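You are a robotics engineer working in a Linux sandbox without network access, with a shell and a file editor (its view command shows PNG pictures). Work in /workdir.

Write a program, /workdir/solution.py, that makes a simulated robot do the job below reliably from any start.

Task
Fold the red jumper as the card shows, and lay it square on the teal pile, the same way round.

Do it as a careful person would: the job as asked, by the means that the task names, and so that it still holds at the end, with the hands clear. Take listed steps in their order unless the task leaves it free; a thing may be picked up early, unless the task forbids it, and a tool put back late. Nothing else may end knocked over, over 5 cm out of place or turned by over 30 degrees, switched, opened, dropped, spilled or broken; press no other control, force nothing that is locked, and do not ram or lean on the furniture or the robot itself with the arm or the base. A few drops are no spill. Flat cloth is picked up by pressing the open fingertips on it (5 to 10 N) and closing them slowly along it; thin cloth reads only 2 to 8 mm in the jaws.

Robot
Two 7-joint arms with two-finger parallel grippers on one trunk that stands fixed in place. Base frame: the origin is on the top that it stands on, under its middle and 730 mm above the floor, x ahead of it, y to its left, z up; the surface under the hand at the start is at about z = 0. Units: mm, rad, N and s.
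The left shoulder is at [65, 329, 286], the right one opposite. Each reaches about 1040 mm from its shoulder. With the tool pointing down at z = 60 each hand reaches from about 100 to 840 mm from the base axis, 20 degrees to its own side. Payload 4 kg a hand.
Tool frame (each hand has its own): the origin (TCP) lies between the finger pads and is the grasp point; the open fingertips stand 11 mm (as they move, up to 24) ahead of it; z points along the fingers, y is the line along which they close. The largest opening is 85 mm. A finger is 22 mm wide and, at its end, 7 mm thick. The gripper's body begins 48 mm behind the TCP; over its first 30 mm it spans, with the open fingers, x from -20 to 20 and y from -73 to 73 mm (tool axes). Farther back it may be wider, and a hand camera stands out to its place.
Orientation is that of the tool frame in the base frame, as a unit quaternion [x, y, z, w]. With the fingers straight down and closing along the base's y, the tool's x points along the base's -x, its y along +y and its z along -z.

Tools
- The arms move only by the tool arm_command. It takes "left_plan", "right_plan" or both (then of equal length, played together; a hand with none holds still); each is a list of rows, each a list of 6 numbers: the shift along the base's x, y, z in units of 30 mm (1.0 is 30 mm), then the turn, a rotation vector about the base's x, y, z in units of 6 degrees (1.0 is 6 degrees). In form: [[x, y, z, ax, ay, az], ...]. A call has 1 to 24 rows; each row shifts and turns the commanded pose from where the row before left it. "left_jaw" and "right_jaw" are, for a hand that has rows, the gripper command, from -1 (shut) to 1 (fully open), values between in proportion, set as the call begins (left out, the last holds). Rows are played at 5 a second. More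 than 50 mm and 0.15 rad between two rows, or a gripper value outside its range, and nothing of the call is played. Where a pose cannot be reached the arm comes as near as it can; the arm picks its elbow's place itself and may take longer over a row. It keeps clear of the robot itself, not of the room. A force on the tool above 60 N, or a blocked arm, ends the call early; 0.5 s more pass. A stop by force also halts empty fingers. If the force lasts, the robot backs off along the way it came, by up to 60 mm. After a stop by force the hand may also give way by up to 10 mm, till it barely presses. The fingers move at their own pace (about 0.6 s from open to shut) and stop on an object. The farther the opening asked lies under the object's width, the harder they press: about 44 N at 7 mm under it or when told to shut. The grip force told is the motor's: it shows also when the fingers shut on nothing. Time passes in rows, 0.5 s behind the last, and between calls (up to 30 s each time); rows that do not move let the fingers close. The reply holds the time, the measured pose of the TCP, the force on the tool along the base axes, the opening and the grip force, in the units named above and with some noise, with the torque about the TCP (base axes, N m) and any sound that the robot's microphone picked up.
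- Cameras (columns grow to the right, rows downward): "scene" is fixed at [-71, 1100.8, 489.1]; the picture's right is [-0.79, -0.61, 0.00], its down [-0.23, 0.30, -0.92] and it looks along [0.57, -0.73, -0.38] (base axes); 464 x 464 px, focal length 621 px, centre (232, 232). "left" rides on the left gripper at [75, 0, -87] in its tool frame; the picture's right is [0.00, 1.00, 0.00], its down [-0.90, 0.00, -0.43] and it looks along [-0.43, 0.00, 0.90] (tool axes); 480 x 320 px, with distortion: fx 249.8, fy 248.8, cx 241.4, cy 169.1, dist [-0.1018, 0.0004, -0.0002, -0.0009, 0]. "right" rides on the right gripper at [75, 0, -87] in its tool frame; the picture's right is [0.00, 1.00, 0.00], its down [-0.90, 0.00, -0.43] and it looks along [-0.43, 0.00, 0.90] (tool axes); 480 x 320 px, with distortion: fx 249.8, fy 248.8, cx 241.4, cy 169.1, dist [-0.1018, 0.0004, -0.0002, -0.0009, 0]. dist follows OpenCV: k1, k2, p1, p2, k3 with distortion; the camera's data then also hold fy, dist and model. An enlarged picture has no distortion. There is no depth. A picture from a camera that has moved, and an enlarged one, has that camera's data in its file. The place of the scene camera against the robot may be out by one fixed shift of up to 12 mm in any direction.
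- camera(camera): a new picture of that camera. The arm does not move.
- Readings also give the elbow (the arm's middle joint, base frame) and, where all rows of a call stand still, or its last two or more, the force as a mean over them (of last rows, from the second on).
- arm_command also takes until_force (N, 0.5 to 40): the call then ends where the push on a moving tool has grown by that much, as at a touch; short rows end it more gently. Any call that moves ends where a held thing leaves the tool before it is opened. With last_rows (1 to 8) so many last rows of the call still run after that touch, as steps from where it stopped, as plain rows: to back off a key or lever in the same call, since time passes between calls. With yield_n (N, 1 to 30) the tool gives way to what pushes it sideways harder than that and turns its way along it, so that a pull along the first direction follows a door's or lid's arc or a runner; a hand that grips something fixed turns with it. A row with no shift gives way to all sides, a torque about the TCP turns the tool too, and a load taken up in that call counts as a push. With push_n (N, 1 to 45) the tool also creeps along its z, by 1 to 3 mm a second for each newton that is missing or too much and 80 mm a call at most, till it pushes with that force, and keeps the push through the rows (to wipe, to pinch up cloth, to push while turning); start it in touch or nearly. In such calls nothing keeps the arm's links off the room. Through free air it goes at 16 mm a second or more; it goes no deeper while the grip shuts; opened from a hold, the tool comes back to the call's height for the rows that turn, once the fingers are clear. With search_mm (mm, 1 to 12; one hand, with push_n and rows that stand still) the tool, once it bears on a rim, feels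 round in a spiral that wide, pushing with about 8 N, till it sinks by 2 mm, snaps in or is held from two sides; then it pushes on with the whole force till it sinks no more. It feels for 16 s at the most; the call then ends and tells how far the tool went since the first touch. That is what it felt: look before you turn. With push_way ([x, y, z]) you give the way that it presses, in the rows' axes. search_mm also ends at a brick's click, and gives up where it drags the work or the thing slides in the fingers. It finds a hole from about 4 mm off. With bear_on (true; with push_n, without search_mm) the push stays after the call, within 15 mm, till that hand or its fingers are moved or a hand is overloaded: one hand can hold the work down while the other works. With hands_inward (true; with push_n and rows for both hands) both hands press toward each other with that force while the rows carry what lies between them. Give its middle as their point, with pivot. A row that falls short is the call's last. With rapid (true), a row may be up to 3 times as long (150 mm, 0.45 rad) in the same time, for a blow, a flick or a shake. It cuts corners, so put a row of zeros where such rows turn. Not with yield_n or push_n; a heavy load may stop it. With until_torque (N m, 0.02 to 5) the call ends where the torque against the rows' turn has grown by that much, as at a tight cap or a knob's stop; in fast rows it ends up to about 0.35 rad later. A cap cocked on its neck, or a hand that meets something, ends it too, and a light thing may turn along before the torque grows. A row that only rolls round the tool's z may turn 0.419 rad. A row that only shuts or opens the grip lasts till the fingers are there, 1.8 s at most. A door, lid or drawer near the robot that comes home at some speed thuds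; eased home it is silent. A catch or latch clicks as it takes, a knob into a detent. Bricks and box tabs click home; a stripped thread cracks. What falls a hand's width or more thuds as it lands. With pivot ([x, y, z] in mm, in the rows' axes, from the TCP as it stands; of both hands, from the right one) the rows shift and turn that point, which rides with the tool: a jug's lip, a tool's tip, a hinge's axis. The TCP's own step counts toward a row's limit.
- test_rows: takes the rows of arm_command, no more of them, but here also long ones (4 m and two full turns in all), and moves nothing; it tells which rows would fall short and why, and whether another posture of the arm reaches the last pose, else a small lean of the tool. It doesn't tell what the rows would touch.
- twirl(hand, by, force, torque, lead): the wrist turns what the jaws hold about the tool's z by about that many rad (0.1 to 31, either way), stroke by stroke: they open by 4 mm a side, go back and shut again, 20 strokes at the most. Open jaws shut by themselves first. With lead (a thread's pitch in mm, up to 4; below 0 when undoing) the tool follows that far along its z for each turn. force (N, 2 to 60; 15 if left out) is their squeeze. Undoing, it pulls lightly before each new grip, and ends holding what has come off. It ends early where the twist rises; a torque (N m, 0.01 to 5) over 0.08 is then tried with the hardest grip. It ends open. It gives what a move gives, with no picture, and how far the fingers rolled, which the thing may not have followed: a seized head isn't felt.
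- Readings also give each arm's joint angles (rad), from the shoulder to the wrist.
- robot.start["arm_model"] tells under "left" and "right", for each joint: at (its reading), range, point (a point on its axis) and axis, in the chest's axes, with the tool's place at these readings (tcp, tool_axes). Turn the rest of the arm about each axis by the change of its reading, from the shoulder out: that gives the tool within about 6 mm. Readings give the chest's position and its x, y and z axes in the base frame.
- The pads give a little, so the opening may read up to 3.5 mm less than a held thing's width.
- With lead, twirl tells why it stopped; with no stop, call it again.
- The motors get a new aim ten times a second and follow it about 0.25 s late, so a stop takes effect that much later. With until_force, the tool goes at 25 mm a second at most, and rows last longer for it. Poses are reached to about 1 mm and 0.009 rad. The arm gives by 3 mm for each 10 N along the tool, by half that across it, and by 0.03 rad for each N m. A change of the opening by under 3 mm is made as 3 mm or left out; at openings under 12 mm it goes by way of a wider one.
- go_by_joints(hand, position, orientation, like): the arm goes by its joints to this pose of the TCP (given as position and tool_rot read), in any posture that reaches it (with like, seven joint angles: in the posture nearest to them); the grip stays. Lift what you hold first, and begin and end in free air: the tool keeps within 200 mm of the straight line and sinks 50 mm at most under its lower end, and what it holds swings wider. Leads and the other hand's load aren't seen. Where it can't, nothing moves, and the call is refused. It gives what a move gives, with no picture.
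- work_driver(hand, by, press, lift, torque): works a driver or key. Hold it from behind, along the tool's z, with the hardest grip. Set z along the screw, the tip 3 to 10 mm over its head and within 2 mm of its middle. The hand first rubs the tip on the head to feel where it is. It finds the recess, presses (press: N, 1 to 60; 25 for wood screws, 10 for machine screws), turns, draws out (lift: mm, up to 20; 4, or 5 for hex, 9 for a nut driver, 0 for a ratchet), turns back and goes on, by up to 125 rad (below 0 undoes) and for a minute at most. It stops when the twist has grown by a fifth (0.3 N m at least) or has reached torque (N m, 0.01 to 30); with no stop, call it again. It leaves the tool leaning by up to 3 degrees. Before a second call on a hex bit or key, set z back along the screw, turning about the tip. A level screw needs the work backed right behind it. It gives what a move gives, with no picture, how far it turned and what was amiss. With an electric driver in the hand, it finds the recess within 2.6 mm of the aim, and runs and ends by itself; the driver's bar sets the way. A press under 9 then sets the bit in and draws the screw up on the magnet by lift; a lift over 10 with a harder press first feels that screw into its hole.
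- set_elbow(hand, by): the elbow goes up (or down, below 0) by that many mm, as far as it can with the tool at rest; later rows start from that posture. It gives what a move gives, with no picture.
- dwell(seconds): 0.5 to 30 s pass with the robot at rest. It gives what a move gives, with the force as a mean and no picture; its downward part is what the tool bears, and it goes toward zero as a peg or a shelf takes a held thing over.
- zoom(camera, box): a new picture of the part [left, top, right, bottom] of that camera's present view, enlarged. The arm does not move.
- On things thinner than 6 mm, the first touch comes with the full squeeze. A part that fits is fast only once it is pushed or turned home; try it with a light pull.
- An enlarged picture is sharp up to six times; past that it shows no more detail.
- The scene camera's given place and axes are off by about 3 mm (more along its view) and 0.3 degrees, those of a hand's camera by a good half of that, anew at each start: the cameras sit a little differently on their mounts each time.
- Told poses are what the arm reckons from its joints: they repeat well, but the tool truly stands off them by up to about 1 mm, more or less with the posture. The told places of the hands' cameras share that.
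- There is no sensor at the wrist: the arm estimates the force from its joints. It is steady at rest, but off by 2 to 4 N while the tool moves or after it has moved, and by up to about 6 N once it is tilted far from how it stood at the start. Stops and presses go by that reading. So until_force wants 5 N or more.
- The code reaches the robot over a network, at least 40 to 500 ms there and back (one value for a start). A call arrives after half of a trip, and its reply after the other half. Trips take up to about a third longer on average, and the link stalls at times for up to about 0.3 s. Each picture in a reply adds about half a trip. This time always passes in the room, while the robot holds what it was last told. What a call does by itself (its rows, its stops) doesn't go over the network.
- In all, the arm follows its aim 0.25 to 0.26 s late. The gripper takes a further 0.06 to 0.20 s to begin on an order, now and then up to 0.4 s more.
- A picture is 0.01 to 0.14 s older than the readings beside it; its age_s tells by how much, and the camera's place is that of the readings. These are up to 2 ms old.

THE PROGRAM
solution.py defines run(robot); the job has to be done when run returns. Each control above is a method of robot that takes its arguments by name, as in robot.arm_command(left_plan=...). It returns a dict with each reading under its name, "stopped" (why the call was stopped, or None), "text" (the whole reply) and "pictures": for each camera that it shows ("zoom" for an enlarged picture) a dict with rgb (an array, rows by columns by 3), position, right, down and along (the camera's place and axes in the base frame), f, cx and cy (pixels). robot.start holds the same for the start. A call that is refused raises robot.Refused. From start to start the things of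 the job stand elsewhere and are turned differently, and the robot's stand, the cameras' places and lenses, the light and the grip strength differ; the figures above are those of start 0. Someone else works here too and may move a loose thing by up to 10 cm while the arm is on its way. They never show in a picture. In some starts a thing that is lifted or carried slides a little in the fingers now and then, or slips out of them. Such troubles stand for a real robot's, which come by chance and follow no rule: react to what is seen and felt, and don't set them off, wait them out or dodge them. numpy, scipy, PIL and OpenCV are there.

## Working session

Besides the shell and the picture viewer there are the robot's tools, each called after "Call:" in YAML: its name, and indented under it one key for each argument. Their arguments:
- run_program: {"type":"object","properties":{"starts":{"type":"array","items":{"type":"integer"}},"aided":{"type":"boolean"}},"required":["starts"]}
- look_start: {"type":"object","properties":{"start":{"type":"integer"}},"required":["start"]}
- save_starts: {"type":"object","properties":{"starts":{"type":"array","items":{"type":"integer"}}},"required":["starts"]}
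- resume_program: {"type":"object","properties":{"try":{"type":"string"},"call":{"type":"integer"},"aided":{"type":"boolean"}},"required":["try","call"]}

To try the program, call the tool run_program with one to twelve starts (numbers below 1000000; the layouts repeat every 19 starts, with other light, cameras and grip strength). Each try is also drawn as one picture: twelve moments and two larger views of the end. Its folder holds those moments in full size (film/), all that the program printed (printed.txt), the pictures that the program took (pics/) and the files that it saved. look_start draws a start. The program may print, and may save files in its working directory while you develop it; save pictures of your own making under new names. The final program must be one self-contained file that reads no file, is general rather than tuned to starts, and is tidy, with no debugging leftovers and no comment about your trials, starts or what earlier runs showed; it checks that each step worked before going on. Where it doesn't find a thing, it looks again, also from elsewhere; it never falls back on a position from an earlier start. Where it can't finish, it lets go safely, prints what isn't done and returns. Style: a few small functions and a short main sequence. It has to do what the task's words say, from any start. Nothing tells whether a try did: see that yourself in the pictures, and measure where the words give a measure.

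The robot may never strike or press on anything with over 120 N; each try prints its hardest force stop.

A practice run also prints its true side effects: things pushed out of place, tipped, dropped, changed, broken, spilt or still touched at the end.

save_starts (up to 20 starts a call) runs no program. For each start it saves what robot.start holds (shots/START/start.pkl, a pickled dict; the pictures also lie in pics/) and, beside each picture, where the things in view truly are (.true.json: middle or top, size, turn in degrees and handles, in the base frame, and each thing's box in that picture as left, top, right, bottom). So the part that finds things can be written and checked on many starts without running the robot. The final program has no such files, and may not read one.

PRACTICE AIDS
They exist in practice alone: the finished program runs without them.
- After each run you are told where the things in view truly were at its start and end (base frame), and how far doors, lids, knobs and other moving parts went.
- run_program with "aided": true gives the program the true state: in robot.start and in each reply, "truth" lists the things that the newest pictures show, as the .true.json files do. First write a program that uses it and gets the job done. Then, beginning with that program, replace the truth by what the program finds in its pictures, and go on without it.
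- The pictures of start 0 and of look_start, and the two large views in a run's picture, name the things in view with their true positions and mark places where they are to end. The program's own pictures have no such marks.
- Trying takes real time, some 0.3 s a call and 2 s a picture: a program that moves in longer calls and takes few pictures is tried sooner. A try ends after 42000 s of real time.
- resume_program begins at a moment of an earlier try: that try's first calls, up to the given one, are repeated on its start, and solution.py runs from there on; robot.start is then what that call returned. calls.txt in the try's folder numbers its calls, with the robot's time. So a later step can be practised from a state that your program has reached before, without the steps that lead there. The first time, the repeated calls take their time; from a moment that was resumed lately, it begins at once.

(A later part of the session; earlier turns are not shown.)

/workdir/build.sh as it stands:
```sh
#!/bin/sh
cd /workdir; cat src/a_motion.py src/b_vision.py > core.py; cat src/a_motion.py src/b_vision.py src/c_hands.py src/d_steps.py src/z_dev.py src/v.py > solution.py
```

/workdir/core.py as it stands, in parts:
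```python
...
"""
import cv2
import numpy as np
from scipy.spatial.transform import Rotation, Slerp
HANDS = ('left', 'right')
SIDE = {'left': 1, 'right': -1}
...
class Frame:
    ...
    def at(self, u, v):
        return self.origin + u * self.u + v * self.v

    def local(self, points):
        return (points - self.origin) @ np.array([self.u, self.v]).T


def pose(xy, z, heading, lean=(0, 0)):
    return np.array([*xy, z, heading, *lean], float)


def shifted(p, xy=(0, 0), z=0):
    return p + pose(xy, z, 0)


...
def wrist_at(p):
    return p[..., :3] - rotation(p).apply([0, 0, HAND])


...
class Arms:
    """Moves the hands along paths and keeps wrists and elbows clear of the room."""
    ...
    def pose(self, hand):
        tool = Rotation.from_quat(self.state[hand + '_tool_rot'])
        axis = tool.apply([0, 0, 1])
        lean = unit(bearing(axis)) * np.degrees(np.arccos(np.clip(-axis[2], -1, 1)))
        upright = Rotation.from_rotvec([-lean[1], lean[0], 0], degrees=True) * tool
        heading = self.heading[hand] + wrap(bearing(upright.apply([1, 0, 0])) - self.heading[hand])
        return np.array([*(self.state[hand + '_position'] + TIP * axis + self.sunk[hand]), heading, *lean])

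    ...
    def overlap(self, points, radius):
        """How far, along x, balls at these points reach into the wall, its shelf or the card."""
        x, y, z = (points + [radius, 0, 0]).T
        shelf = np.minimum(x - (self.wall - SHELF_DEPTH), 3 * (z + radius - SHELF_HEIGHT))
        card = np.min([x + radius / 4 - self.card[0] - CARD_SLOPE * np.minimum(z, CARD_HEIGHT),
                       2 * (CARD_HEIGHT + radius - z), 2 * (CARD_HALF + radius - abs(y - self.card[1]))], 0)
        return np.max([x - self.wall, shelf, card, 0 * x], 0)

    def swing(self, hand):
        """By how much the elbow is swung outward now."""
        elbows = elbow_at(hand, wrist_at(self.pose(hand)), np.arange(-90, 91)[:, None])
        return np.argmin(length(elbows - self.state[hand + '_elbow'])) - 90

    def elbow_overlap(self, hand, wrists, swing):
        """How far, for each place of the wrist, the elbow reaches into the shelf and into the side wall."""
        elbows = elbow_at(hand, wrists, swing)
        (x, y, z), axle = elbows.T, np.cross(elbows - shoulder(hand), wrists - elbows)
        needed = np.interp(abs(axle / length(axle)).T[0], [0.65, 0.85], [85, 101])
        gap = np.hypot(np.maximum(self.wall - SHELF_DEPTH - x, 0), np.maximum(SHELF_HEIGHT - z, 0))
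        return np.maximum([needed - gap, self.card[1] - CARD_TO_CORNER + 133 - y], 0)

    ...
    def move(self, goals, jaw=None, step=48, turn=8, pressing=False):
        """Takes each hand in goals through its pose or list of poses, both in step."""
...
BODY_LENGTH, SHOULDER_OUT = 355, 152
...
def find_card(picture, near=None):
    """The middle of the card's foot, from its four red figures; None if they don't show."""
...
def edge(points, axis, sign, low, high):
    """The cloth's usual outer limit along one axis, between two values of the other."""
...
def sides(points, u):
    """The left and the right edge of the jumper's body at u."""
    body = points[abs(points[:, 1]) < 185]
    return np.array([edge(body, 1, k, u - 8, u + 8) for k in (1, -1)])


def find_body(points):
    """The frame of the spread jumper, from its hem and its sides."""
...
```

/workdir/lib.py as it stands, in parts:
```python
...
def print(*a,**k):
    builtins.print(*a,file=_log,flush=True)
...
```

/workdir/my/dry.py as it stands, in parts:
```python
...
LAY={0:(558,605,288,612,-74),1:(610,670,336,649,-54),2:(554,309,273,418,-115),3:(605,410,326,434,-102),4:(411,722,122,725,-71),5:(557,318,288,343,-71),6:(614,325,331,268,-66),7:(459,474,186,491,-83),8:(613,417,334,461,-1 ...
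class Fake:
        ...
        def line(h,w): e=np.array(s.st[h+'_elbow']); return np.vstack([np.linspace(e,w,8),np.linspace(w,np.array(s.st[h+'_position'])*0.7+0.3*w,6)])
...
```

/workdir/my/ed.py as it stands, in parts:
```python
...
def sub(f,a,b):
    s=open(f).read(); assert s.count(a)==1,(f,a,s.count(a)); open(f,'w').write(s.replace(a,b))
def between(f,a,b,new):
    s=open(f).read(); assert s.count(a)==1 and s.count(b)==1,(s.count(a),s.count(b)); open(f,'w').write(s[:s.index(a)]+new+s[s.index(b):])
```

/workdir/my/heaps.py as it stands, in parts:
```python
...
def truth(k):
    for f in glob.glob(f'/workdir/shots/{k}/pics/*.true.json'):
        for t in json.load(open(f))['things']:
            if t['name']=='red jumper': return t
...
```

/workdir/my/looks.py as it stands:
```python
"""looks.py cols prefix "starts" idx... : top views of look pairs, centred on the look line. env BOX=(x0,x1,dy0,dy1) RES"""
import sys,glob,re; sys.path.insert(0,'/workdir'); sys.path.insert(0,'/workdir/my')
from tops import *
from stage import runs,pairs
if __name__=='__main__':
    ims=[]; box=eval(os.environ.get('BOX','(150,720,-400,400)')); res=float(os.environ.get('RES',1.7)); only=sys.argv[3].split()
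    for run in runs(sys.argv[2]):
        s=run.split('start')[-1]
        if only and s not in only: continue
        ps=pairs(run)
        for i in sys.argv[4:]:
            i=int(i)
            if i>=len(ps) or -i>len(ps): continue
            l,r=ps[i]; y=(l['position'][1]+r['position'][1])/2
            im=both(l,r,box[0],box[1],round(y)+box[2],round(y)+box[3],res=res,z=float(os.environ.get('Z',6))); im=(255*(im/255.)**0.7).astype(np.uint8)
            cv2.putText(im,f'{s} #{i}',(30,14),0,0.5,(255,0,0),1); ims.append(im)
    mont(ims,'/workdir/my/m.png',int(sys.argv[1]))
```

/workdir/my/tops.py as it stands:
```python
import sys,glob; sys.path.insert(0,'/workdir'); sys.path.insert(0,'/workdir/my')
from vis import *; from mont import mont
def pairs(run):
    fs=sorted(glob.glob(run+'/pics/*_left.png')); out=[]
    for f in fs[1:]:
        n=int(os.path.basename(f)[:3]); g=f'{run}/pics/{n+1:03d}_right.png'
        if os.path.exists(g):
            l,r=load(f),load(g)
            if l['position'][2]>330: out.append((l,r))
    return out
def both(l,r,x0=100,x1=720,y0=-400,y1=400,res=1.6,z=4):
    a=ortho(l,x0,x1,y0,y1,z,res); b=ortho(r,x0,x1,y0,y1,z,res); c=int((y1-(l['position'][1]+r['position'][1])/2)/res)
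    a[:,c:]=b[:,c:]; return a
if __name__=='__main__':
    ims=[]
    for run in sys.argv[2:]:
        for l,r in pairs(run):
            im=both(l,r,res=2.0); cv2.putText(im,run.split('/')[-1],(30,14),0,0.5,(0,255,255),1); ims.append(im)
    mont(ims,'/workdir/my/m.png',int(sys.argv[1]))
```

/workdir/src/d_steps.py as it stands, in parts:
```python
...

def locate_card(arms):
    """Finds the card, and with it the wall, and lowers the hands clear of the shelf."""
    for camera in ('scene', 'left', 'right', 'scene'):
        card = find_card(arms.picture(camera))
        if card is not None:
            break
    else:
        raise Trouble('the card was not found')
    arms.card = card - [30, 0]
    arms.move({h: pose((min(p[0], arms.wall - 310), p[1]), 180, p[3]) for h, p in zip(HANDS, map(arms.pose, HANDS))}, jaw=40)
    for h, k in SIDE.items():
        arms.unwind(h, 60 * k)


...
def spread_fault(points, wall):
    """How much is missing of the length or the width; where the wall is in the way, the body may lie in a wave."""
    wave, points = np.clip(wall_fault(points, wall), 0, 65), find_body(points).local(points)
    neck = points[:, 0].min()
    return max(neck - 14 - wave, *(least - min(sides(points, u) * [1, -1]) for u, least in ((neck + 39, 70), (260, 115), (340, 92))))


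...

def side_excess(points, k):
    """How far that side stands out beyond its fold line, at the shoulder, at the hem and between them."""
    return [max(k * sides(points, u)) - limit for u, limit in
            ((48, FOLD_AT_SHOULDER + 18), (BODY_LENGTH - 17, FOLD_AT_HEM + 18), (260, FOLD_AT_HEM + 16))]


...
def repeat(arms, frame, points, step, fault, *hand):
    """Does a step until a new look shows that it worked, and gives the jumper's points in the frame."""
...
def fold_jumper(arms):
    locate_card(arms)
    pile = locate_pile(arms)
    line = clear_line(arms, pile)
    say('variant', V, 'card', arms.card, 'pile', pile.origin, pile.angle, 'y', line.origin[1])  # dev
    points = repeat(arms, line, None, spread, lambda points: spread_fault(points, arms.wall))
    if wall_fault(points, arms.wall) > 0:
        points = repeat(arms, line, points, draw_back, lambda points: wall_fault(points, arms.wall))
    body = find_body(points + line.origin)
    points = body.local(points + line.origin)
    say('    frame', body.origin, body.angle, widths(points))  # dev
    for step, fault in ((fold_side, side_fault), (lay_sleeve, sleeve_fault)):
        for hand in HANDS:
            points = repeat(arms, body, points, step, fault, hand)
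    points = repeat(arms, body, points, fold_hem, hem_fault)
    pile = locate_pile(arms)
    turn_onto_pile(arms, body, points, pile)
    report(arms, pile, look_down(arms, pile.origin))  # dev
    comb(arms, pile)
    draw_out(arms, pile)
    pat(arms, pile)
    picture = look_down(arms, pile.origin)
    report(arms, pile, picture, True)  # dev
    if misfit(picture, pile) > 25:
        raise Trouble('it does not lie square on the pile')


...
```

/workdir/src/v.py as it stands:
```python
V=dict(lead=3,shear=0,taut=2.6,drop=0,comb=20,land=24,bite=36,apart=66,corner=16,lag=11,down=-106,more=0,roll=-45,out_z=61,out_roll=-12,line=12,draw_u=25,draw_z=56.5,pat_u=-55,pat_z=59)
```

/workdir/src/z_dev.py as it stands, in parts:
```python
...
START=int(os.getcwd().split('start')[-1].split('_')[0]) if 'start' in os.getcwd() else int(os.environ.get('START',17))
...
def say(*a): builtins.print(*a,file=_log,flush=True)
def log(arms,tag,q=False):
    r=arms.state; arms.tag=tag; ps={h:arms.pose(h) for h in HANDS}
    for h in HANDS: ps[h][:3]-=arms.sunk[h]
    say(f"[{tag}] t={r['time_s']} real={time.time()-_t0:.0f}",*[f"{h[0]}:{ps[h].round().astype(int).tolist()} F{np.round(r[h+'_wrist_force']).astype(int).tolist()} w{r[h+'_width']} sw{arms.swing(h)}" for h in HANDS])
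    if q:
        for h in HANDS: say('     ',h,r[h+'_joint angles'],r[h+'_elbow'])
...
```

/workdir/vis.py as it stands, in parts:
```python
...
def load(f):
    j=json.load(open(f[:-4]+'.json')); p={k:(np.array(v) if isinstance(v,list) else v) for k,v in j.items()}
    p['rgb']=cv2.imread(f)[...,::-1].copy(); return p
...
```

Call:
save_starts:
  starts: [1907,1926,1945,1964,1983,2002,2021,2040,2059,2078,2097,2116,2135,2154,1910,1929,1948,1967,1986,1014]

```text
shots/1907: start.pkl, pics/000_scene.true.json, pics/000_right.true.json, pics/000_left.true.json
shots/1926: start.pkl, pics/000_scene.true.json, pics/000_right.true.json, pics/000_left.true.json
shots/1945: start.pkl, pics/000_scene.true.json, pics/000_right.true.json, pics/000_left.true.json
shots/1964: start.pkl, pics/000_scene.true.json, pics/000_right.true.json, pics/000_left.true.json
shots/1983: start.pkl, pics/000_scene.true.json, pics/000_right.true.json, pics/000_left.true.json
shots/2002: start.pkl, pics/000_scene.true.json, pics/000_right.true.json, pics/000_left.true.json
shots/2021: start.pkl, pics/000_scene.true.json, pics/000_right.true.json, pics/000_left.true.json
shots/2040: start.pkl, pics/000_scene.true.json, pics/000_right.true.json, pics/000_left.true.json
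shots/2059: start.pkl, pics/000_scene.true.json, pics/000_right.true.json, pics/000_left.true.json
shots/2078: start.pkl, pics/000_scene.true.json, pics/000_right.true.json, pics/000_left.true.json
shots/2097: start.pkl, pics/000_scene.true.json, pics/000_right.true.json, pics/000_left.true.json
shots/2116: start.pkl, pics/000_scene.true.json, pics/000_right.true.json, pics/000_left.true.json
shots/2135: start.pkl, pics/000_scene.true.json, pics/000_right.true.json, pics/000_left.true.json
shots/2154: start.pkl, pics/000_scene.true.json, pics/000_right.true.json, pics/000_left.true.json
shots/1910: start.pkl, pics/000_scene.true.json, pics/000_right.true.json, pics/000_left.true.json
shots/1929: start.pkl, pics/000_scene.true.json, pics/000_right.true.json, pics/000_left.true.json
shots/1948: start.pkl, pics/000_scene.true.json, pics/000_right.true.json, pics/000_left.true.json
shots/1967: start.pkl, pics/000_scene.true.json, pics/000_right.true.json, pics/000_left.true.json
shots/1986: start.pkl, pics/000_scene.true.json, pics/000_right.true.json, pics/000_left.true.json
shots/1014: start.pkl, pics/000_scene.true.json, pics/000_right.true.json, pics/000_left.true.json
```

```bash
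cd /workdir && cat my/dry.py | head -120; cat src/x_air.py
```

```text
"""dry run of solution.py against a fake robot with made-up silhouettes: dry.py layout..."""
import sys,os,json,glob; sys.path.insert(0,'/workdir'); sys.path.insert(0,'/workdir/my')
import numpy as np, pickle, cv2
from scipy.spatial.transform import Rotation as Rot
import solution as S
from heaps import truth
LAY={0:(558,605,288,612,-74),1:(610,670,336,649,-54),2:(554,309,273,418,-115),3:(605,410,326,434,-102),4:(411,722,122,725,-71),5:(557,318,288,343,-71),6:(614,325,331,268,-66),7:(459,474,186,491,-83),8:(613,417,334,461,-109),9:(610,702,330,678,-81),10:(508,684,228,646,-123),11:(607,362,336,388,-93),12:(555,346,272,388,-111),13:(606,684,328,644,-90),14:(561,670,278,641,-123),15:(606,446,320,398,-109),16:(604,428,323,444,-90),17:(610,620,329,684,-115),18:(563,459,285,397,-97)}
class Fake:
    class Refused(Exception): pass
    def __init__(s,k):
        s.start=pickle.load(open(f'/workdir/shots/{k}/start.pkl','rb')); s.st=dict(s.start); s.n=0; s.sw={h:0 for h in S.HANDS}; s.said=-9; s.L=LAY[k]
    def out(s): s.st['stopped']=None; return dict(s.st)
    def fix(s,h):
        p=np.array(s.st[h+'_position']); R=Rot.from_quat(s.st[h+'_tool_rot']); w=p-R.apply([0,0,310]); a=S.Arms(s); a.state=s.st
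        j=S.joint_angles(h,w,R,s.sw[h]); s.st[h+'_joint angles']=j.round(2).tolist(); s.st[h+'_elbow']=S.elbow_at(h,w,s.sw[h]).round().tolist(); d=np.linalg.norm(w-S.shoulder(h))
        o=S.OTHER[h]; ow=np.array(s.st[o+'_position'])-Rot.from_quat(s.st[o+'_tool_rot']).apply([0,0,310])
        def line(h,w): e=np.array(s.st[h+'_elbow']); return np.vstack([np.linspace(e,w,8),np.linspace(w,np.array(s.st[h+'_position'])*0.7+0.3*w,6)])
        gap=S.length(line(h,w)[:,None]-line(o,ow)[None]).min()
        cam=p+R.apply([75,0,-87]); cx,cy=s.L[:2]; near=[q.round() for q in (cam,*np.linspace(p,w,6)[1:]) if (q[2]<300 and abs(q[1]-cy)<255 and q[0]>cx-76+0.5*q[2]-50) or q[0]>cx+135-(22 if q is cam else 55)]
        e=np.array(s.st[h+'_elbow']); arm=np.vstack([np.linspace(S.shoulder(h),e,8),np.linspace(e,w,10)]); shelf=np.hypot(np.maximum(cx+135-250-arm[:,0],0),np.maximum(608-arm[:,2],0))
        if shelf[7]<72 or shelf.min()<52: near.append(f'shelf {shelf[7]:.0f} {shelf.min():.0f}')
        if e[1]<cy-1052: near.append(f'side {e}')
        if os.environ.get('TRACE') and int(os.environ['TRACE'])>s.n>20 and s.n%2==0 and h==os.environ.get('H','right'): print(s.n,h,p.round(),w.round(),e,round(s.sw[h]),np.array2string(j,precision=2),round(shelf.min()))
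        if (d>733 or d<250 or j[5]>2 or gap<135 or near) and s.n>s.said+5: s.said=s.n; print('   KIN',h,p.round(),w.round(),round(d),np.array2string(j,precision=2),'gap',round(gap),near)
    def go_by_joints(s,hand,position,orientation,like):
        s.st[hand+'_position']=position; s.st[hand+'_tool_rot']=orientation; a=S.Arms(s); a.state=s.st; p=a.pose(hand)
        s.sw[hand]=min(range(-30,70,3),key=lambda w:abs(S.joint_angles(hand,S.wrist_at(p),S.rotation(p),w)-like)[:4].sum()); s.fix(hand); return s.out()
    def set_elbow(s,hand,by):
        a=S.Arms(s); a.state=s.st; w=S.wrist_at(a.pose(hand)); z=s.st[hand+'_elbow'][2]+by; k=1 if s.sw[hand]>=0 else -1
        s.sw[hand]=k*min(range(10,90),key=lambda q:abs(S.elbow_at(hand,w,k*q)[2]-z)); s.fix(hand); return s.out()
    def arm_command(s,**a):
        n=len(a.get('left_plan',a.get('right_plan'))); assert 1<=n<=24
        for h in S.HANDS:
            if h+'_jaw' in a: s.st[h+'_width']=max((a[h+'_jaw']+1)*42.5,7)
        for i in range(n):
            s.n+=1
            for h in S.HANDS:
                if h+'_plan' in a:
                    r=np.array(a[h+'_plan'][i]); assert np.linalg.norm(r[:3])*30<=50 and np.radians(np.linalg.norm(r[3:])*6)<=0.15,r
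                    p0,R0=np.array(s.st[h+'_position']),Rot.from_quat(s.st[h+'_tool_rot']); R1=Rot.from_rotvec(r[3:]*6,degrees=True)*R0
                    s.sw[h]=float(S.drifting(h,np.array([p0-R0.apply([0,0,310]),p0+r[:3]*30-R1.apply([0,0,310])]),Rot.concatenate([R0,R1]),s.sw[h])[-1,0])
                    s.st[h+'_position']=(s.st[h+'_position']+r[:3]*30).tolist(); s.st[h+'_tool_rot']=(Rot.from_rotvec(r[3:]*6,degrees=True)*Rot.from_quat(s.st[h+'_tool_rot'])).as_quat().tolist(); s.fix(h)
        return s.out()
    def dwell(s,seconds): return s.out()
    def camera(s,camera): return s.start
def shape(polys,o):
    m=np.zeros(S.GRID.shape[:2],np.uint8)
    for p in polys: cv2.fillPoly(m,[((np.array(p)+o-S.GRID[0,0])/2)[:,::-1].round().astype(np.int32)],1)
    return S.GRID[m>0]
def patch(k):
    L=LAY[k]; t=truth(k); c=np.array(t['centre'][:2]); oc=np.array(t['own_corners'])[:,:2]; H=S.Frame(c,S.bearing(oc[0]-oc[1])-90)
    S.find_card=lambda p,n=None:np.array([L[0]-88.,L[1]]); S.find_pile=lambda p:S.Frame(L[2:4],L[4]+90)
    S.find_tip=lambda pts,way:H.at(34,71) if way>0 else H.at(32,-100)
    def half(k,st):
        b={0:[(0,0),(0,40),(42,148),(150,148),(355,129),(355,0)],1:[(0,0),(0,40),(20,87),(355,87),(355,0)]}[min(st,1)]
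        s={0:[[(42,148),(150,148),(180,330),(140,340)]],1:[[(60,80),(170,80),(150,280),(110,280)]],2:[]}[st]
        return [[(u,k*v) for u,v in p] for p in [b]+s]
    seq=[[[(-55,129),(-55,-129),(150,-148),(150,148)],[(100,-330),(140,-330),(140,330),(100,330)]]]+[half(1,a)+half(-1,b) for a,b in ((0,0),(1,0),(1,1),(2,1),(2,2))]+[[[(0,40),(10,88),(185,88),(185,-88),(10,-88),(0,-40)]]]
    if os.environ.get('WAVE'):
        seq[0]=[[(u+30,v) for u,v in p] for p in seq[0]]; seq.insert(1,[[(min(u+55,380),v) for u,v in p] for p in seq[1]])
    def look(arms,y,level=8):
        real_look(arms,y,level); return shape(seq.pop(0),[min(arms.wall-425,260)+int(os.environ.get('DX',0)),y])
    S.look=look; S.report=lambda *a:None; S.misfit=lambda *a:0; S.pile_shift=lambda *a:0; S.find_collar=lambda *a:4; _b=[(-20,8),(10,0)]; S.find_band=lambda *a:_b.pop(0)
    lp=S.largest_patch
real_look=S.look; lp=S.largest_patch
if __name__=='__main__':
    if os.environ.get('Q'): S.log=lambda *a:None
    for k in map(int,sys.argv[1:]):
        print('=====',k); patch(k); f=Fake(k); S.run(f); print('rows',f.n)
def _shape(polys,o):
    m=np.zeros(GRID.shape[:2],np.uint8)
    for p in polys: cv2.fillPoly(m,[((np.array(p)+o-GRID[0,0])/2)[:,::-1].round().astype(np.int32)],1)
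    return GRID[m>0]
def _half(k,st):
    b={0:[(0,0),(0,40),(42,148),(150,148),(355,129),(355,0)],1:[(0,0),(0,40),(20,87),(355,87),(355,0)]}[min(st,1)]
    s={0:[[(42,148),(150,148),(180,330),(140,340)]],1:[[(60,80),(170,80),(150,280),(110,280)]],2:[]}[st]
    return [[(u,k*v) for u,v in p] for p in [b]+s]
_seq=[[[(-55,129),(-55,-129),(150,-148),(150,148)],[(100,-330),(140,-330),(140,330),(100,330)]]]+[_half(1,a)+_half(-1,b) for a,b in ((0,0),(1,0),(1,1),(2,1),(2,2))]+[[[(0,40),(10,88),(185,88),(185,-88),(10,-88),(0,-40)]]]
_look=look
def look(arms,y,level=8):
    arms.picture=lambda c:arms.robot.start['pictures'][c]
    _look(arms,y,level); del arms.picture
    return _shape(_seq.pop(0) if len(_seq)>1 else _seq[0],[min(260,arms.wall-425),y])
_pinch=pinch
def pinch(arms,grips,width,inward=(0,0),press=0.5):
    arms.width=lambda h:3; _pinch(arms,grips,width,inward,press); del arms.width; log(arms,'pinched',True)
def check_held(*a): pass
_let_go=let_go
def let_go(arms,*a): log(arms,'laid',True); _let_go(arms,*a); log(arms,'gone',True)
_cuffs=locate_cuffs
def locate_cuffs(arms):
    g=_cuffs(arms); c=(g['left']+g['right'])[:2]/2-[40,0]; y=clear_line(arms,arms.pile).origin[1]
    arms.move({'left':pose((arms.wall-360,c[1]+250),200,45),'right':pose(c,150,0)},jaw=85)
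    arms.move({'right':pose(c,8,0)}); arms.hold(['right'],0); log(arms,'heap held')
    x=min(c[0],arms.wall-260)
    arms.move({'right':[pose((x,c[1]-100),130,0),pose((x,max(y-520,arms.card[1]-1030)),130,0)]}); arms.hold(['right'],85)
    arms.move({'right':pose((arms.wall-350,y-450),260,0)}); arms.robot.dwell(seconds=2); arms.picture('scene')
    arms.move({h:pose(g[h][:2],180,outward(h,g[h][:2])) for h in HANDS})
    return g
_pile=locate_pile
def locate_pile(arms): arms.pile=_pile(arms); return arms.pile
def snap(*a): pass
def report(arms,*a): log(arms,'end')
def show_truth(a): pass
_b=[(-20,8),(10,0)]
def find_band(*a): return _b.pop(0)
def misfit(*a): return 0
```

```bash
cd /workdir && ./build.sh && cat > my/sw0.py <<'E'
import sys,glob,pickle,os; sys.path.insert(0,'/workdir')
import numpy as np, solution as S
class R: pass
for d in sorted(glob.glob('/workdir/shots/*'),key=lambda d:(int(d.split('/')[-1])%19,int(d.split('/')[-1]))):
    k=int(d.split('/')[-1]); r=R(); r.start=pickle.load(open(d+'/start.pkl','rb')); a=S.Arms(r)
    sw=[a.swing(h) for h in S.HANDS]
    if max(map(abs,sw))>20 or k%19 in (7,): print(k%19,k,*[f"{h[0]} {a.pose(h)[:4].round().astype(int).tolist()} sw {a.swing(h)} el {np.round(r.start[h+'_elbow']).astype(int).tolist()}" for h in S.HANDS], S.find_card(r.start['pictures']['scene']))
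E
python3 my/sw0.py
```

```text
0 0 l [343, 306, 341, -180] sw 49 el [124, 530, 651] r [374, -40, 280, 180] sw 4 el [161, -259, 688] [476. 600.]
2 2 l [356, 122, 338, -180] sw 5 el [112, 319, 703] r [396, -234, 342, 180] sw 29 el [150, -430, 685] [476. 280.]
4 4 l [231, 297, 330, -180] sw 23 el [-34, 465, 673] r [460, 6, 211, 180] sw -47 el [151, -43, 580] [332. 708.]
5 5 l [362, 104, 341, -180] sw 6 el [128, 312, 701] r [393, -239, 340, 180] sw 45 el [191, -480, 657] [476. 300.]
6 6 l [456, 60, 341, -180] sw 11 el [220, 268, 670] r [366, -280, 313, 180] sw 45 el [154, -512, 654] [528. 304.]
7 7 l [325, 190, 211, -180] sw 5 el [98, 337, 705] r [368, -76, 211, 180] sw -45 el [64, -78, 623] [388. 456.]
7 1014 l [342, 156, 211, -180] sw 8 el [134, 333, 700] r [519, -161, 212, 180] sw 73 el [396, -449, 510] [372. 452.]
7 1907 l [327, 184, 212, -180] sw 6 el [105, 339, 704] r [531, -115, 211, -180] sw -65 el [229, -30, 529] [384. 460.]
7 1926 l [328, 186, 211, -180] sw 5 el [103, 337, 704] r [354, -129, 212, 180] sw 1 el [129, -287, 699] [380. 464.]
7 1945 l [316, 204, 212, -180] sw 3 el [80, 335, 706] r [358, -116, 211, 180] sw -5 el [120, -257, 696] [384. 500.]
7 1964 l [318, 200, 211, -180] sw 3 el [83, 334, 706] r [530, -121, 211, -180] sw -66 el [229, -31, 529] [368. 452.]
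7 1983 l [331, 179, 211, -180] sw 6 el [112, 339, 703] r [528, -128, 212, -180] sw -42 el [220, -95, 597] [392. 504.]
7 2002 l [318, 201, 211, -180] sw 3 el [84, 336, 706] r [522, -153, 212, -180] sw -45 el [217, -93, 596] [372. 472.]
7 2021 l [337, 167, 212, -180] sw 6 el [119, 330, 703] r [440, -135, 212, 180] sw -55 el [140, -47, 587] [372. 464.]
7 2040 l [338, 165, 211, -180] sw 8 el [127, 339, 701] r [355, -125, 212, 180] sw -1 el [128, -279, 698] [384. 448.]
7 2059 l [319, 199, 211, -180] sw 3 el [86, 335, 706] r [530, -118, 212, -180] sw -65 el [229, -31, 529] [384. 456.]
7 2078 l [341, 159, 211, -180] sw 7 el [130, 331, 701] r [523, -146, 211, -180] sw -51 el [220, -72, 577] [376. 452.]
7 2097 l [330, 181, 211, -180] sw 5 el [106, 335, 704] r [523, -146, 211, -180] sw -66 el [230, -34, 532] [404. 452.]
7 2116 l [335, 171, 233, 180] sw -68 el [59, 20, 570] r [531, -116, 211, -180] sw -65 el [229, -31, 530] [388. 484.]
7 2135 l [321, 195, 212, -180] sw 3 el [89, 335, 706] r [520, -157, 211, -180] sw -68 el [233, -30, 526] [380. 460.]
7 2154 l [319, 200, 211, -180] sw 3 el [83, 334, 706] r [452, -84, 212, -180] sw -50 el [142, -54, 593] [380. 488.]
8 8 l [358, 116, 341, -180] sw 6 el [118, 318, 702] r [411, -205, 305, 180] sw 29 el [183, -418, 679] [532. 416.]
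10 10 l [256, 276, 311, -180] sw 24 el [9, 466, 681] r [369, 73, 211, 180] sw 0 el [187, -162, 650] [432. 684.]
10 1910 l [322, 476, 285, 180] sw 1 el [56, 334, 707] r [374, 48, 234, 180] sw -28 el [106, -103, 637] [432. 652.]
10 1929 l [250, 280, 263, -180] sw 36 el [53, 515, 664] r [376, 11, 211, 180] sw 3 el [188, -209, 668] [444. 664.]
10 1967 l [258, 273, 313, -180] sw 34 el [46, 504, 669] r [375, 25, 211, 180] sw 2 el [189, -198, 664] [424. 676.]
11 11 l [359, 112, 342, -180] sw 6 el [123, 318, 702] r [411, -206, 254, 180] sw 23 el [181, -399, 683] [524. 368.]
12 12 l [360, 111, 341, -180] sw 6 el [123, 316, 702] r [398, -232, 342, 180] sw 29 el [152, -429, 685] [480. 336.]
```

```bash
cd /workdir && cat > my/t1.py <<'E'
import sys,pickle; sys.path.insert(0,'/workdir')
import numpy as np, solution as S
class R: pass
r=R(); r.start=pickle.load(open('/workdir/shots/1014/start.pkl','rb')); a=S.Arms(r); a.card=np.array([371.,474])
for x in (254,220,190):
  for y in (-160,-220,-280,-330):
    w=S.wrist_at(S.pose((x,y),180,0)); sws=np.arange(70,-1,-10)[:,None]
    print(x,y,a.elbow_overlap('right',w,sws).round().astype(int).tolist())
E
python3 my/t1.py
```

```text
254 -160 [[35, 65, 32, 0, 0, 0, 0, 0], [0, 0, 0, 0, 0, 0, 0, 0]]
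254 -220 [[37, 19, 0, 0, 0, 0, 0, 0], [0, 0, 0, 0, 0, 0, 0, 0]]
254 -280 [[0, 0, 0, 0, 0, 0, 0, 0], [16, 3, 0, 0, 0, 0, 0, 0]]
254 -330 [[0, 0, 0, 0, 0, 0, 0, 0], [52, 28, 0, 0, 0, 0, 0, 0]]
220 -160 [[41, 69, 33, 0, 0, 0, 0, 0], [0, 0, 0, 0, 0, 0, 0, 0]]
220 -220 [[44, 20, 0, 0, 0, 0, 0, 0], [0, 0, 0, 0, 0, 0, 0, 0]]
220 -280 [[0, 0, 0, 0, 0, 0, 0, 0], [15, 5, 0, 0, 0, 0, 0, 0]]
220 -330 [[0, 0, 0, 0, 0, 0, 0, 0], [52, 29, 0, 0, 0, 0, 0, 0]]
190 -160 [[45, 73, 35, 0, 0, 0, 0, 0], [0, 0, 0, 0, 0, 0, 0, 0]]
190 -220 [[51, 25, 0, 0, 0, 0, 0, 0], [0, 0, 0, 0, 0, 0, 0, 0]]
190 -280 [[0, 0, 0, 0, 0, 0, 0, 0], [12, 6, 0, 0, 0, 0, 0, 0]]
190 -330 [[0, 0, 0, 0, 0, 0, 0, 0], [52, 28, 0, 0, 0, 0, 0, 0]]
```

```bash
cd /workdir && grep -h "frame" runs/03[1456]_start*/log.txt | grep -v "points\|File" | awk '{print $(NF-1)}' | sort -n | tr '\n' ' '; BOX="(110,600,-380,380)" RES=1.9 python3 my/looks.py 3 036 "995 1033" 0 1 2
```

```text
-14 -12 -11 -10 -10 -9 -8 -7 -7 -7 -7 -7 -6 -6 -5 -5 -4 -4 -4 -4 -4 -3 -3 -2 -2 -2 -2 -2 -2 -1 -1 -1 0 1 1 20 20 27 35 
```

View /workdir/my/m.png

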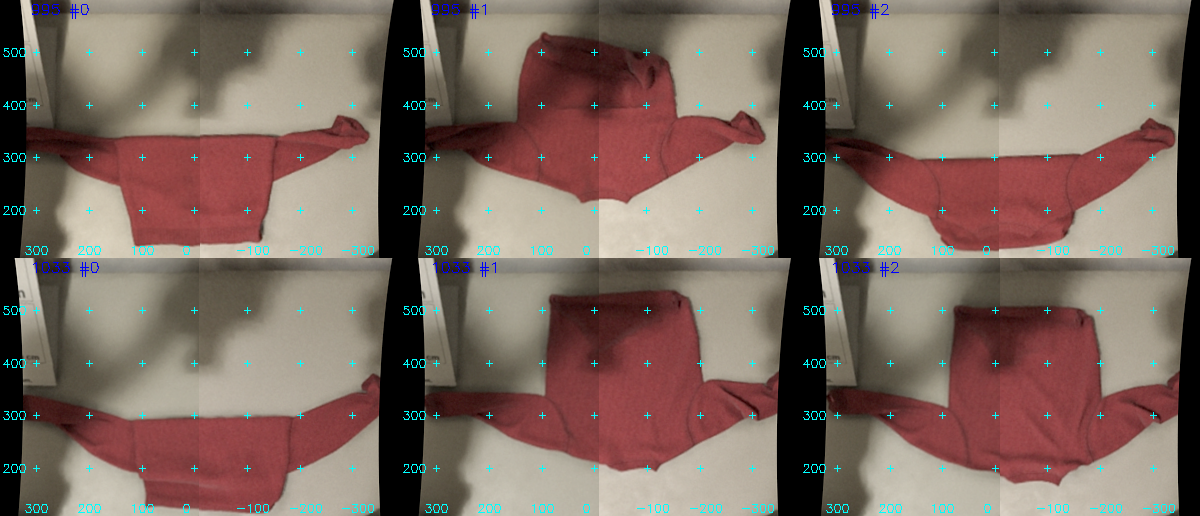

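```bash
cd /workdir && cat > my/e37.py <<'E'
import sys; sys.path.insert(0,'my'); from ed import *
sub(D,'''def locate_card(arms):
''','''def pose_to_unwind(arms, hand):
    """A low pose near that of the hand, from which its elbow can rise past the shelf."""
    p, swings = arms.pose(hand), np.linspace(arms.swing(hand), 0, 8)[:, None]
    poses = [pose((min(p[0], arms.wall - 310), y), 180, p[3]) for y in (p[1], 270 * SIDE[hand])]
    return min(poses, key=lambda q: max(arms.elbow_overlap(hand, wrist_at(q), swings).max(), 20))


def locate_card(arms):
''')
sub(D,"arms.move({h: pose((min(p[0], arms.wall - 310), p[1]), 180, p[3]) for h, p in zip(HANDS, map(arms.pose, HANDS))}, jaw=40)","arms.move({h: pose_to_unwind(arms, h) for h in HANDS}, jaw=40)")
sub(D,"return max(neck - 14 - wave, *(least - min(sides(points, u) * [1, -1]) for u, least in ((neck + 39, 70), (260, 115), (340, 92))))",
 "narrow = [least - min(sides(points, u) * [1, -1]) for u, least in ((neck + 39, 70), (260, 115), (340, 92))]\n    return max(neck - 14, *narrow) - wave")
sub(D,'''def side_excess(points, k):
''','''def unroll_hem(arms, line, points):
    """Strokes the hem out to full length where it lies doubled back."""
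    body = find_body(points + line.origin)
    points, ways = body.local(points + line.origin), {}
    for h, k in SIDE.items():
        start, end = edge(points, 0, 1, 70 * k - 20, 70 * k + 20) - V['un_from'], points[:, 0].min() + BODY_LENGTH + 12
        way = [pose(body.at(u, 90 * k), z, body.angle + 90 * k, -6 * k * body.v)
               for u, z in ((start, 80), (start, V['un_z']), (end, V['un_z']), (end - 10, 60))]
        ways[h] = [shifted(p, (-arms.overlap(p[:3], 56), 0)) for p in way]
    arms.move({h: way[0] for h, way in ways.items()}, jaw=V['un_jaw'])
    arms.move({h: way[1:] for h, way in ways.items()}, step=20)
    log(arms, 'unrolled')  # dev


def length_fault(points):
    return find_body(points).local(points)[:, 0].min() - 8


def side_excess(points, k):
''')
between(D,"    points = repeat(arms, line, None, spread,","    body = find_body(points + line.origin)\n    points = body.local(points + line.origin)\n    say(",
'''    too_near = partial(wall_fault, wall=arms.wall)
    points = repeat(arms, line, None, spread, partial(spread_fault, wall=arms.wall))
    for step, fault in ((draw_back, too_near), (unroll_hem, length_fault), (draw_back, too_near)):
        if fault(points) > 0:
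            points = repeat(arms, line, points, step, fault)
''')
sub(A,"import cv2\n","from functools import partial\n\nimport cv2\n")
E
cat my/ed.py; python3 my/e37.py; grep -n -A14 "^def fold_jumper" src/d_steps.py
```

```text
A,B,C,D,Z='src/a_motion.py','src/b_vision.py','src/c_hands.py','src/d_steps.py','src/z_dev.py'
def sub(f,a,b):
    s=open(f).read(); assert s.count(a)==1,(f,a,s.count(a)); open(f,'w').write(s.replace(a,b))
def between(f,a,b,new):
    s=open(f).read(); assert s.count(a)==1 and s.count(b)==1,(s.count(a),s.count(b)); open(f,'w').write(s[:s.index(a)]+new+s[s.index(b):])
416:def fold_jumper(arms):
417-    locate_card(arms)
418-    pile = locate_pile(arms)
419-    line = clear_line(arms, pile)
420-    say('variant', V, 'card', arms.card, 'pile', pile.origin, pile.angle, 'y', line.origin[1])  # dev
421-    too_near = partial(wall_fault, wall=arms.wall)
422-    points = repeat(arms, line, None, spread, partial(spread_fault, wall=arms.wall))
423-    for step, fault in ((draw_back, too_near), (unroll_hem, length_fault), (draw_back, too_near)):
424-        if fault(points) > 0:
425-            points = repeat(arms, line, points, step, fault)
426-    body = find_body(points + line.origin)
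427-    points = body.local(points + line.origin)
428-    say('    frame', body.origin, body.angle, widths(points))  # dev
429-    for step, fault in ((fold_side, side_fault), (lay_sleeve, sleeve_fault)):
430-        for hand in HANDS:
```

```bash
cd /workdir && cat > src/v.py <<'E'
V=dict(lead=3,shear=0,taut=2.6,drop=0,comb=20,land=24,bite=36,apart=66,corner=16,lag=11,down=-106,more=0,roll=-45,out_z=61,out_roll=-12,line=12,draw_u=25,draw_z=56.5,pat_u=-55,pat_z=59,un_from=55,un_jaw=22)
V['un_z']=(2.5,4.5,7)[START//19%3]
E
./build.sh && python3 - <<'E'
s=open('/workdir/my/dry.py').read()
s=s.replace("seq.insert(1,[[(min(u+55,380),v) for u,v in p] for p in seq[1]])","seq.insert(1,[[(min(u,325),v) for u,v in p] for p in seq[1]]); seq.insert(1,[[(min(u+55,380),v) for u,v in p] for p in seq[1]])")
s=s.replace("s.L=LAY[k]","s.L=LAY[k%19]").replace("L=LAY[k]; t=truth(k)","L=LAY[k%19]; t=truth(k%19)")
open('/workdir/my/dry.py','w').write(s)
E
Q=1 WAVE=1 DX=-8 START=0 python3 my/dry.py 1014 2>&1 | cut -c1-170 | head -70
cat > my/t1.py <<'E'
import sys,glob,pickle,os; sys.path.insert(0,'/workdir')
import numpy as np, solution as S
class R: pass
for d in sorted(glob.glob('/workdir/shots/*')):
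    k=int(d.split('/')[-1]); r=R(); r.start=pickle.load(open(d+'/start.pkl','rb')); a=S.Arms(r); a.card=S.find_card(r.start['pictures']['scene'])-[30,0]
    for h in S.HANDS:
        p=S.pose_to_unwind(a,h)
        if p[1]!=a.pose(h)[1]: print(k,k%19,h,a.swing(h),p)
E
python3 my/t1.py
```

```text
===== 1014
   KIN right [ 513. -163.  235.] [ 472. -163.  542.] 513 [0.4  0.39 0.01 1.62 0.05 1.01 2.74] gap 349 ['shelf 136 7']
variant {'lead': 3, 'shear': 0, 'taut': 2.6, 'drop': 0, 'comb': 20, 'land': 24, 'bite': 36, 'apart': 66, 'corner': 16, 'lag': 11, 'down': -106, 'more': 0, 'roll': -45, 'o
    elbow right 2 -> -12 [ 313. -138.  514.] cost 1 gap 441
    tips [348.7 151.5] [432.9   2.6]
    elbow left 0 -> -12 [351. 201. 514.] cost 1 gap 221
    elbow right 0 -> -15 [367. -19. 514.] cost 1 gap 221
   KIN right [ 155. -340.  347.] [ 276. -340.  633.] 409 [-1.5   0.65 -2.29  2.    0.15  1.85  0.63] gap 521 ['side [  78. -584.  621.]']
   KIN right [ 156. -328.  298.] [ 276. -328.  584.] 368 [-1.31  0.75 -2.24  2.13  0.21  1.72  0.79] gap 543 ['side [ 135. -608.  593.]']
    elbow left -34 -> -18 [325. 335. 440.] cost 10 gap 468
    elbow right 65 -> -18 [ 325. -330.  440.] cost 10 gap 468
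    elbow left -19 -> -30 [331. 299. 344.] cost 1 gap 297
    elbow right -18 -> -30 [ 333. -297.  344.] cost 1 gap 297
    hem [159.3 104. ] [ 159.3 -124. ] 340.7
    elbow left 19 -> 12 [135.  90. 333.] cost 0 gap 175
    elbow right 2 -> -12 [ 309. -127.  486.] cost 3 gap 234
    elbow left 19 -> -21 [309. 107. 486.] cost 3 gap 234
    elbow right -19 -> -33 [ 379. -127.  440.] cost 1 gap 213
    elbow right -35 -> -30 [ 462. -127.  339.] cost 3 gap 153
    spread fault -24.0 220:59/-57 280:193/-193 340:311/-311 ends 216 540
    elbow left 1 -> -12 [229. 113. 460.] cost 1 gap 246
    elbow right 1 -> -12 [ 229. -133.  460.] cost 1 gap 246
    elbow right -11 -> -21 [ 212. -133.  382.] cost 1 gap 246
    draw_back fault -16.0 160:52/-52 220:183/-181 280:303/-301 340:331/-332 ends 160 486
    elbow left 0 -> -12 [234.  85. 502.] cost 13 gap 190
   KIN right [ 432. -103.  104.] [ 432. -135.  412.] 438 [ 0.45  0.53 -0.04  1.89 -0.12  0.67 -1.97] gap 204 ['shelf 92 50']
    elbow left -21 -> -33 [432. 115. 412.] cost 2 gap 167
    elbow right 1 -> -33 [ 432. -135.  412.] cost 2 gap 167
   KIN left [468.  83.  26.] [467. 115. 335.] 463 [ 0.97  0.9   0.78  1.81 -0.99  0.85 -1.23] gap 123 []
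    elbow left -34 -> -27 [467. 115. 335.] cost 12 gap 150
    unroll_hem fault -10.0 160:52/-52 220:183/-181 280:303/-301 340:331/-332 ends 160 516
    frame [161.7 -10. ] 1.3027551975274565e-14 30:121/-121 55:179/-177 100:267/-265 160:336/-336 220:143/-143 280:137/-137 340:133/-133 ends -2 354
   KIN right [ 384. -140.  194.] [ 384. -140.  504.] 434 [ 0.32  0.3  -0.27  1.91  0.1   0.94 -0.63] gap 341 ['shelf 165 51']
    elbow right 5 -> -21 [ 384. -140.  504.] cost 2 gap 353
    elbow left 4 -> -12 [235. 169. 382.] cost 1 gap 149
   KIN left [225. 136.  41.] [242. 162. 349.] 256 [ 1.02  0.51  0.36  2.49 -1.05  0.32  0.33] gap 131 []
    elbow right -36 -> -30 [480. 132. 332.] cost 49 gap 139
    elbow right -20 -> -48 [480.  11. 375.] cost 2 gap 145
   KIN left [224. 113.  47.] [233. 134. 356.] 271 [ 1.18  0.5   0.43  2.44 -0.93  0.34  0.1 ] gap 132 []
    elbow right -40 -> -30 [ 465. -105.  312.] cost 4 gap 138
    elbow right -31 -> -18 [ 465. -137.  387.] cost 12 gap 135
    fold_side left fault -5.0 30:87/-121 55:87/-177 100:245/-265 160:211/-336 220:87/-143 280:87/-137 340:87/-133 ends -2 354
   KIN left [384. 120. 194.] [384. 120. 504.] 443 [ 0.43  0.32 -0.19  1.88  0.07  0.95 -0.65] gap 337 ['shelf 164 52']
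    elbow left 4 -> -18 [384. 120. 504.] cost 1 gap 360
    elbow right 6 -> -12 [ 259. -189.  382.] cost 1 gap 147
   KIN left [ 498. -137.   25.] [ 480. -170.  333.] 654 [ 1.1   1.16  0.62  0.96 -0.49  1.19 -0.61] gap 135 []
    elbow left -22 -> -45 [480. -31. 375.] cost 2 gap 158
    elbow left -36 -> -30 [480.  86. 313.] cost 1 gap 145
    elbow left -31 -> -24 [480. 118. 388.] cost 6 gap 136
    fold_side right fault -5.0 30:87/-87 55:87/-87 100:245/-245 160:211/-209 220:87/-87 280:87/-87 340:87/-87 ends -2 354
    elbow left 2 -> -33 [310. 296. 382.] cost 2 gap 481
    lay_sleeve left fault -39.0 30:87/-87 55:87/-87 100:87/-245 160:87/-209 220:87/-87 280:87/-87 340:87/-87 ends -2 354
    elbow right -3 -> -33 [ 316. -315.  380.] cost 4 gap 481
    elbow right -34 -> -51 [ 316. -312.  346.] cost 2 gap 394
    lay_sleeve right fault -39.0 30:87/-87 55:87/-87 100:87/-87 160:87/-87 220:87/-87 280:87/-87 340:87/-87 ends -2 354
    elbow right 1 -> -18 [ 274. -140.  454.] cost 2 gap 260
    elbow left 7 -> -24 [274. 120. 454.] cost 2 gap 260
    elbow right -26 -> -36 [ 491. -130.  382.] cost 1 gap 155
   KIN right [505. -76.  27.] [ 453. -129.  328.] 444 [ 0.97  0.89  0.79  1.87 -1.24  0.7  -1.02] gap 133 []
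    elbow right -34 -> -27 [ 453. -130.  329.] cost 10 gap 159
    fold_hem fault -39.0 30:89/-89 55:89/-89 100:89/-89 160:89/-89 ends -2 184
    elbow left -4 -> -12 [147.  55. 328.] cost 1 gap 265
    elbow right -5 -> -21 [177. -93. 331.] cost 1 gap 187
   KIN left [216. 436. 322.] [111. 373. 607.] 328 [-1.32 -0.66 -0.16  2.26 -0.36  1.21 -0.32] gap 121 []
   KIN left [226. 447. 294.] [143. 395. 588.] 320 [-1.63 -0.6  -0.37  2.29 -0.45  1.21  0.08] gap 128 []
    band -20 8 moved 0 collar 4
   KIN left [217. 441. 308.] [123. 383. 598.] 322 [-1.54 -0.64 -0.26  2.28 -0.43  1.24 -0.05] gap 115 []
    band 10 0 moved 0 collar 4
rows 817
1014 7 right 73 [ 255.  -270.   180.   180.1    0.     0. ]
```

```bash
cd /workdir && mkdir -p old/src037 && cp src/* old/src037/
```

```text
(no output)
```

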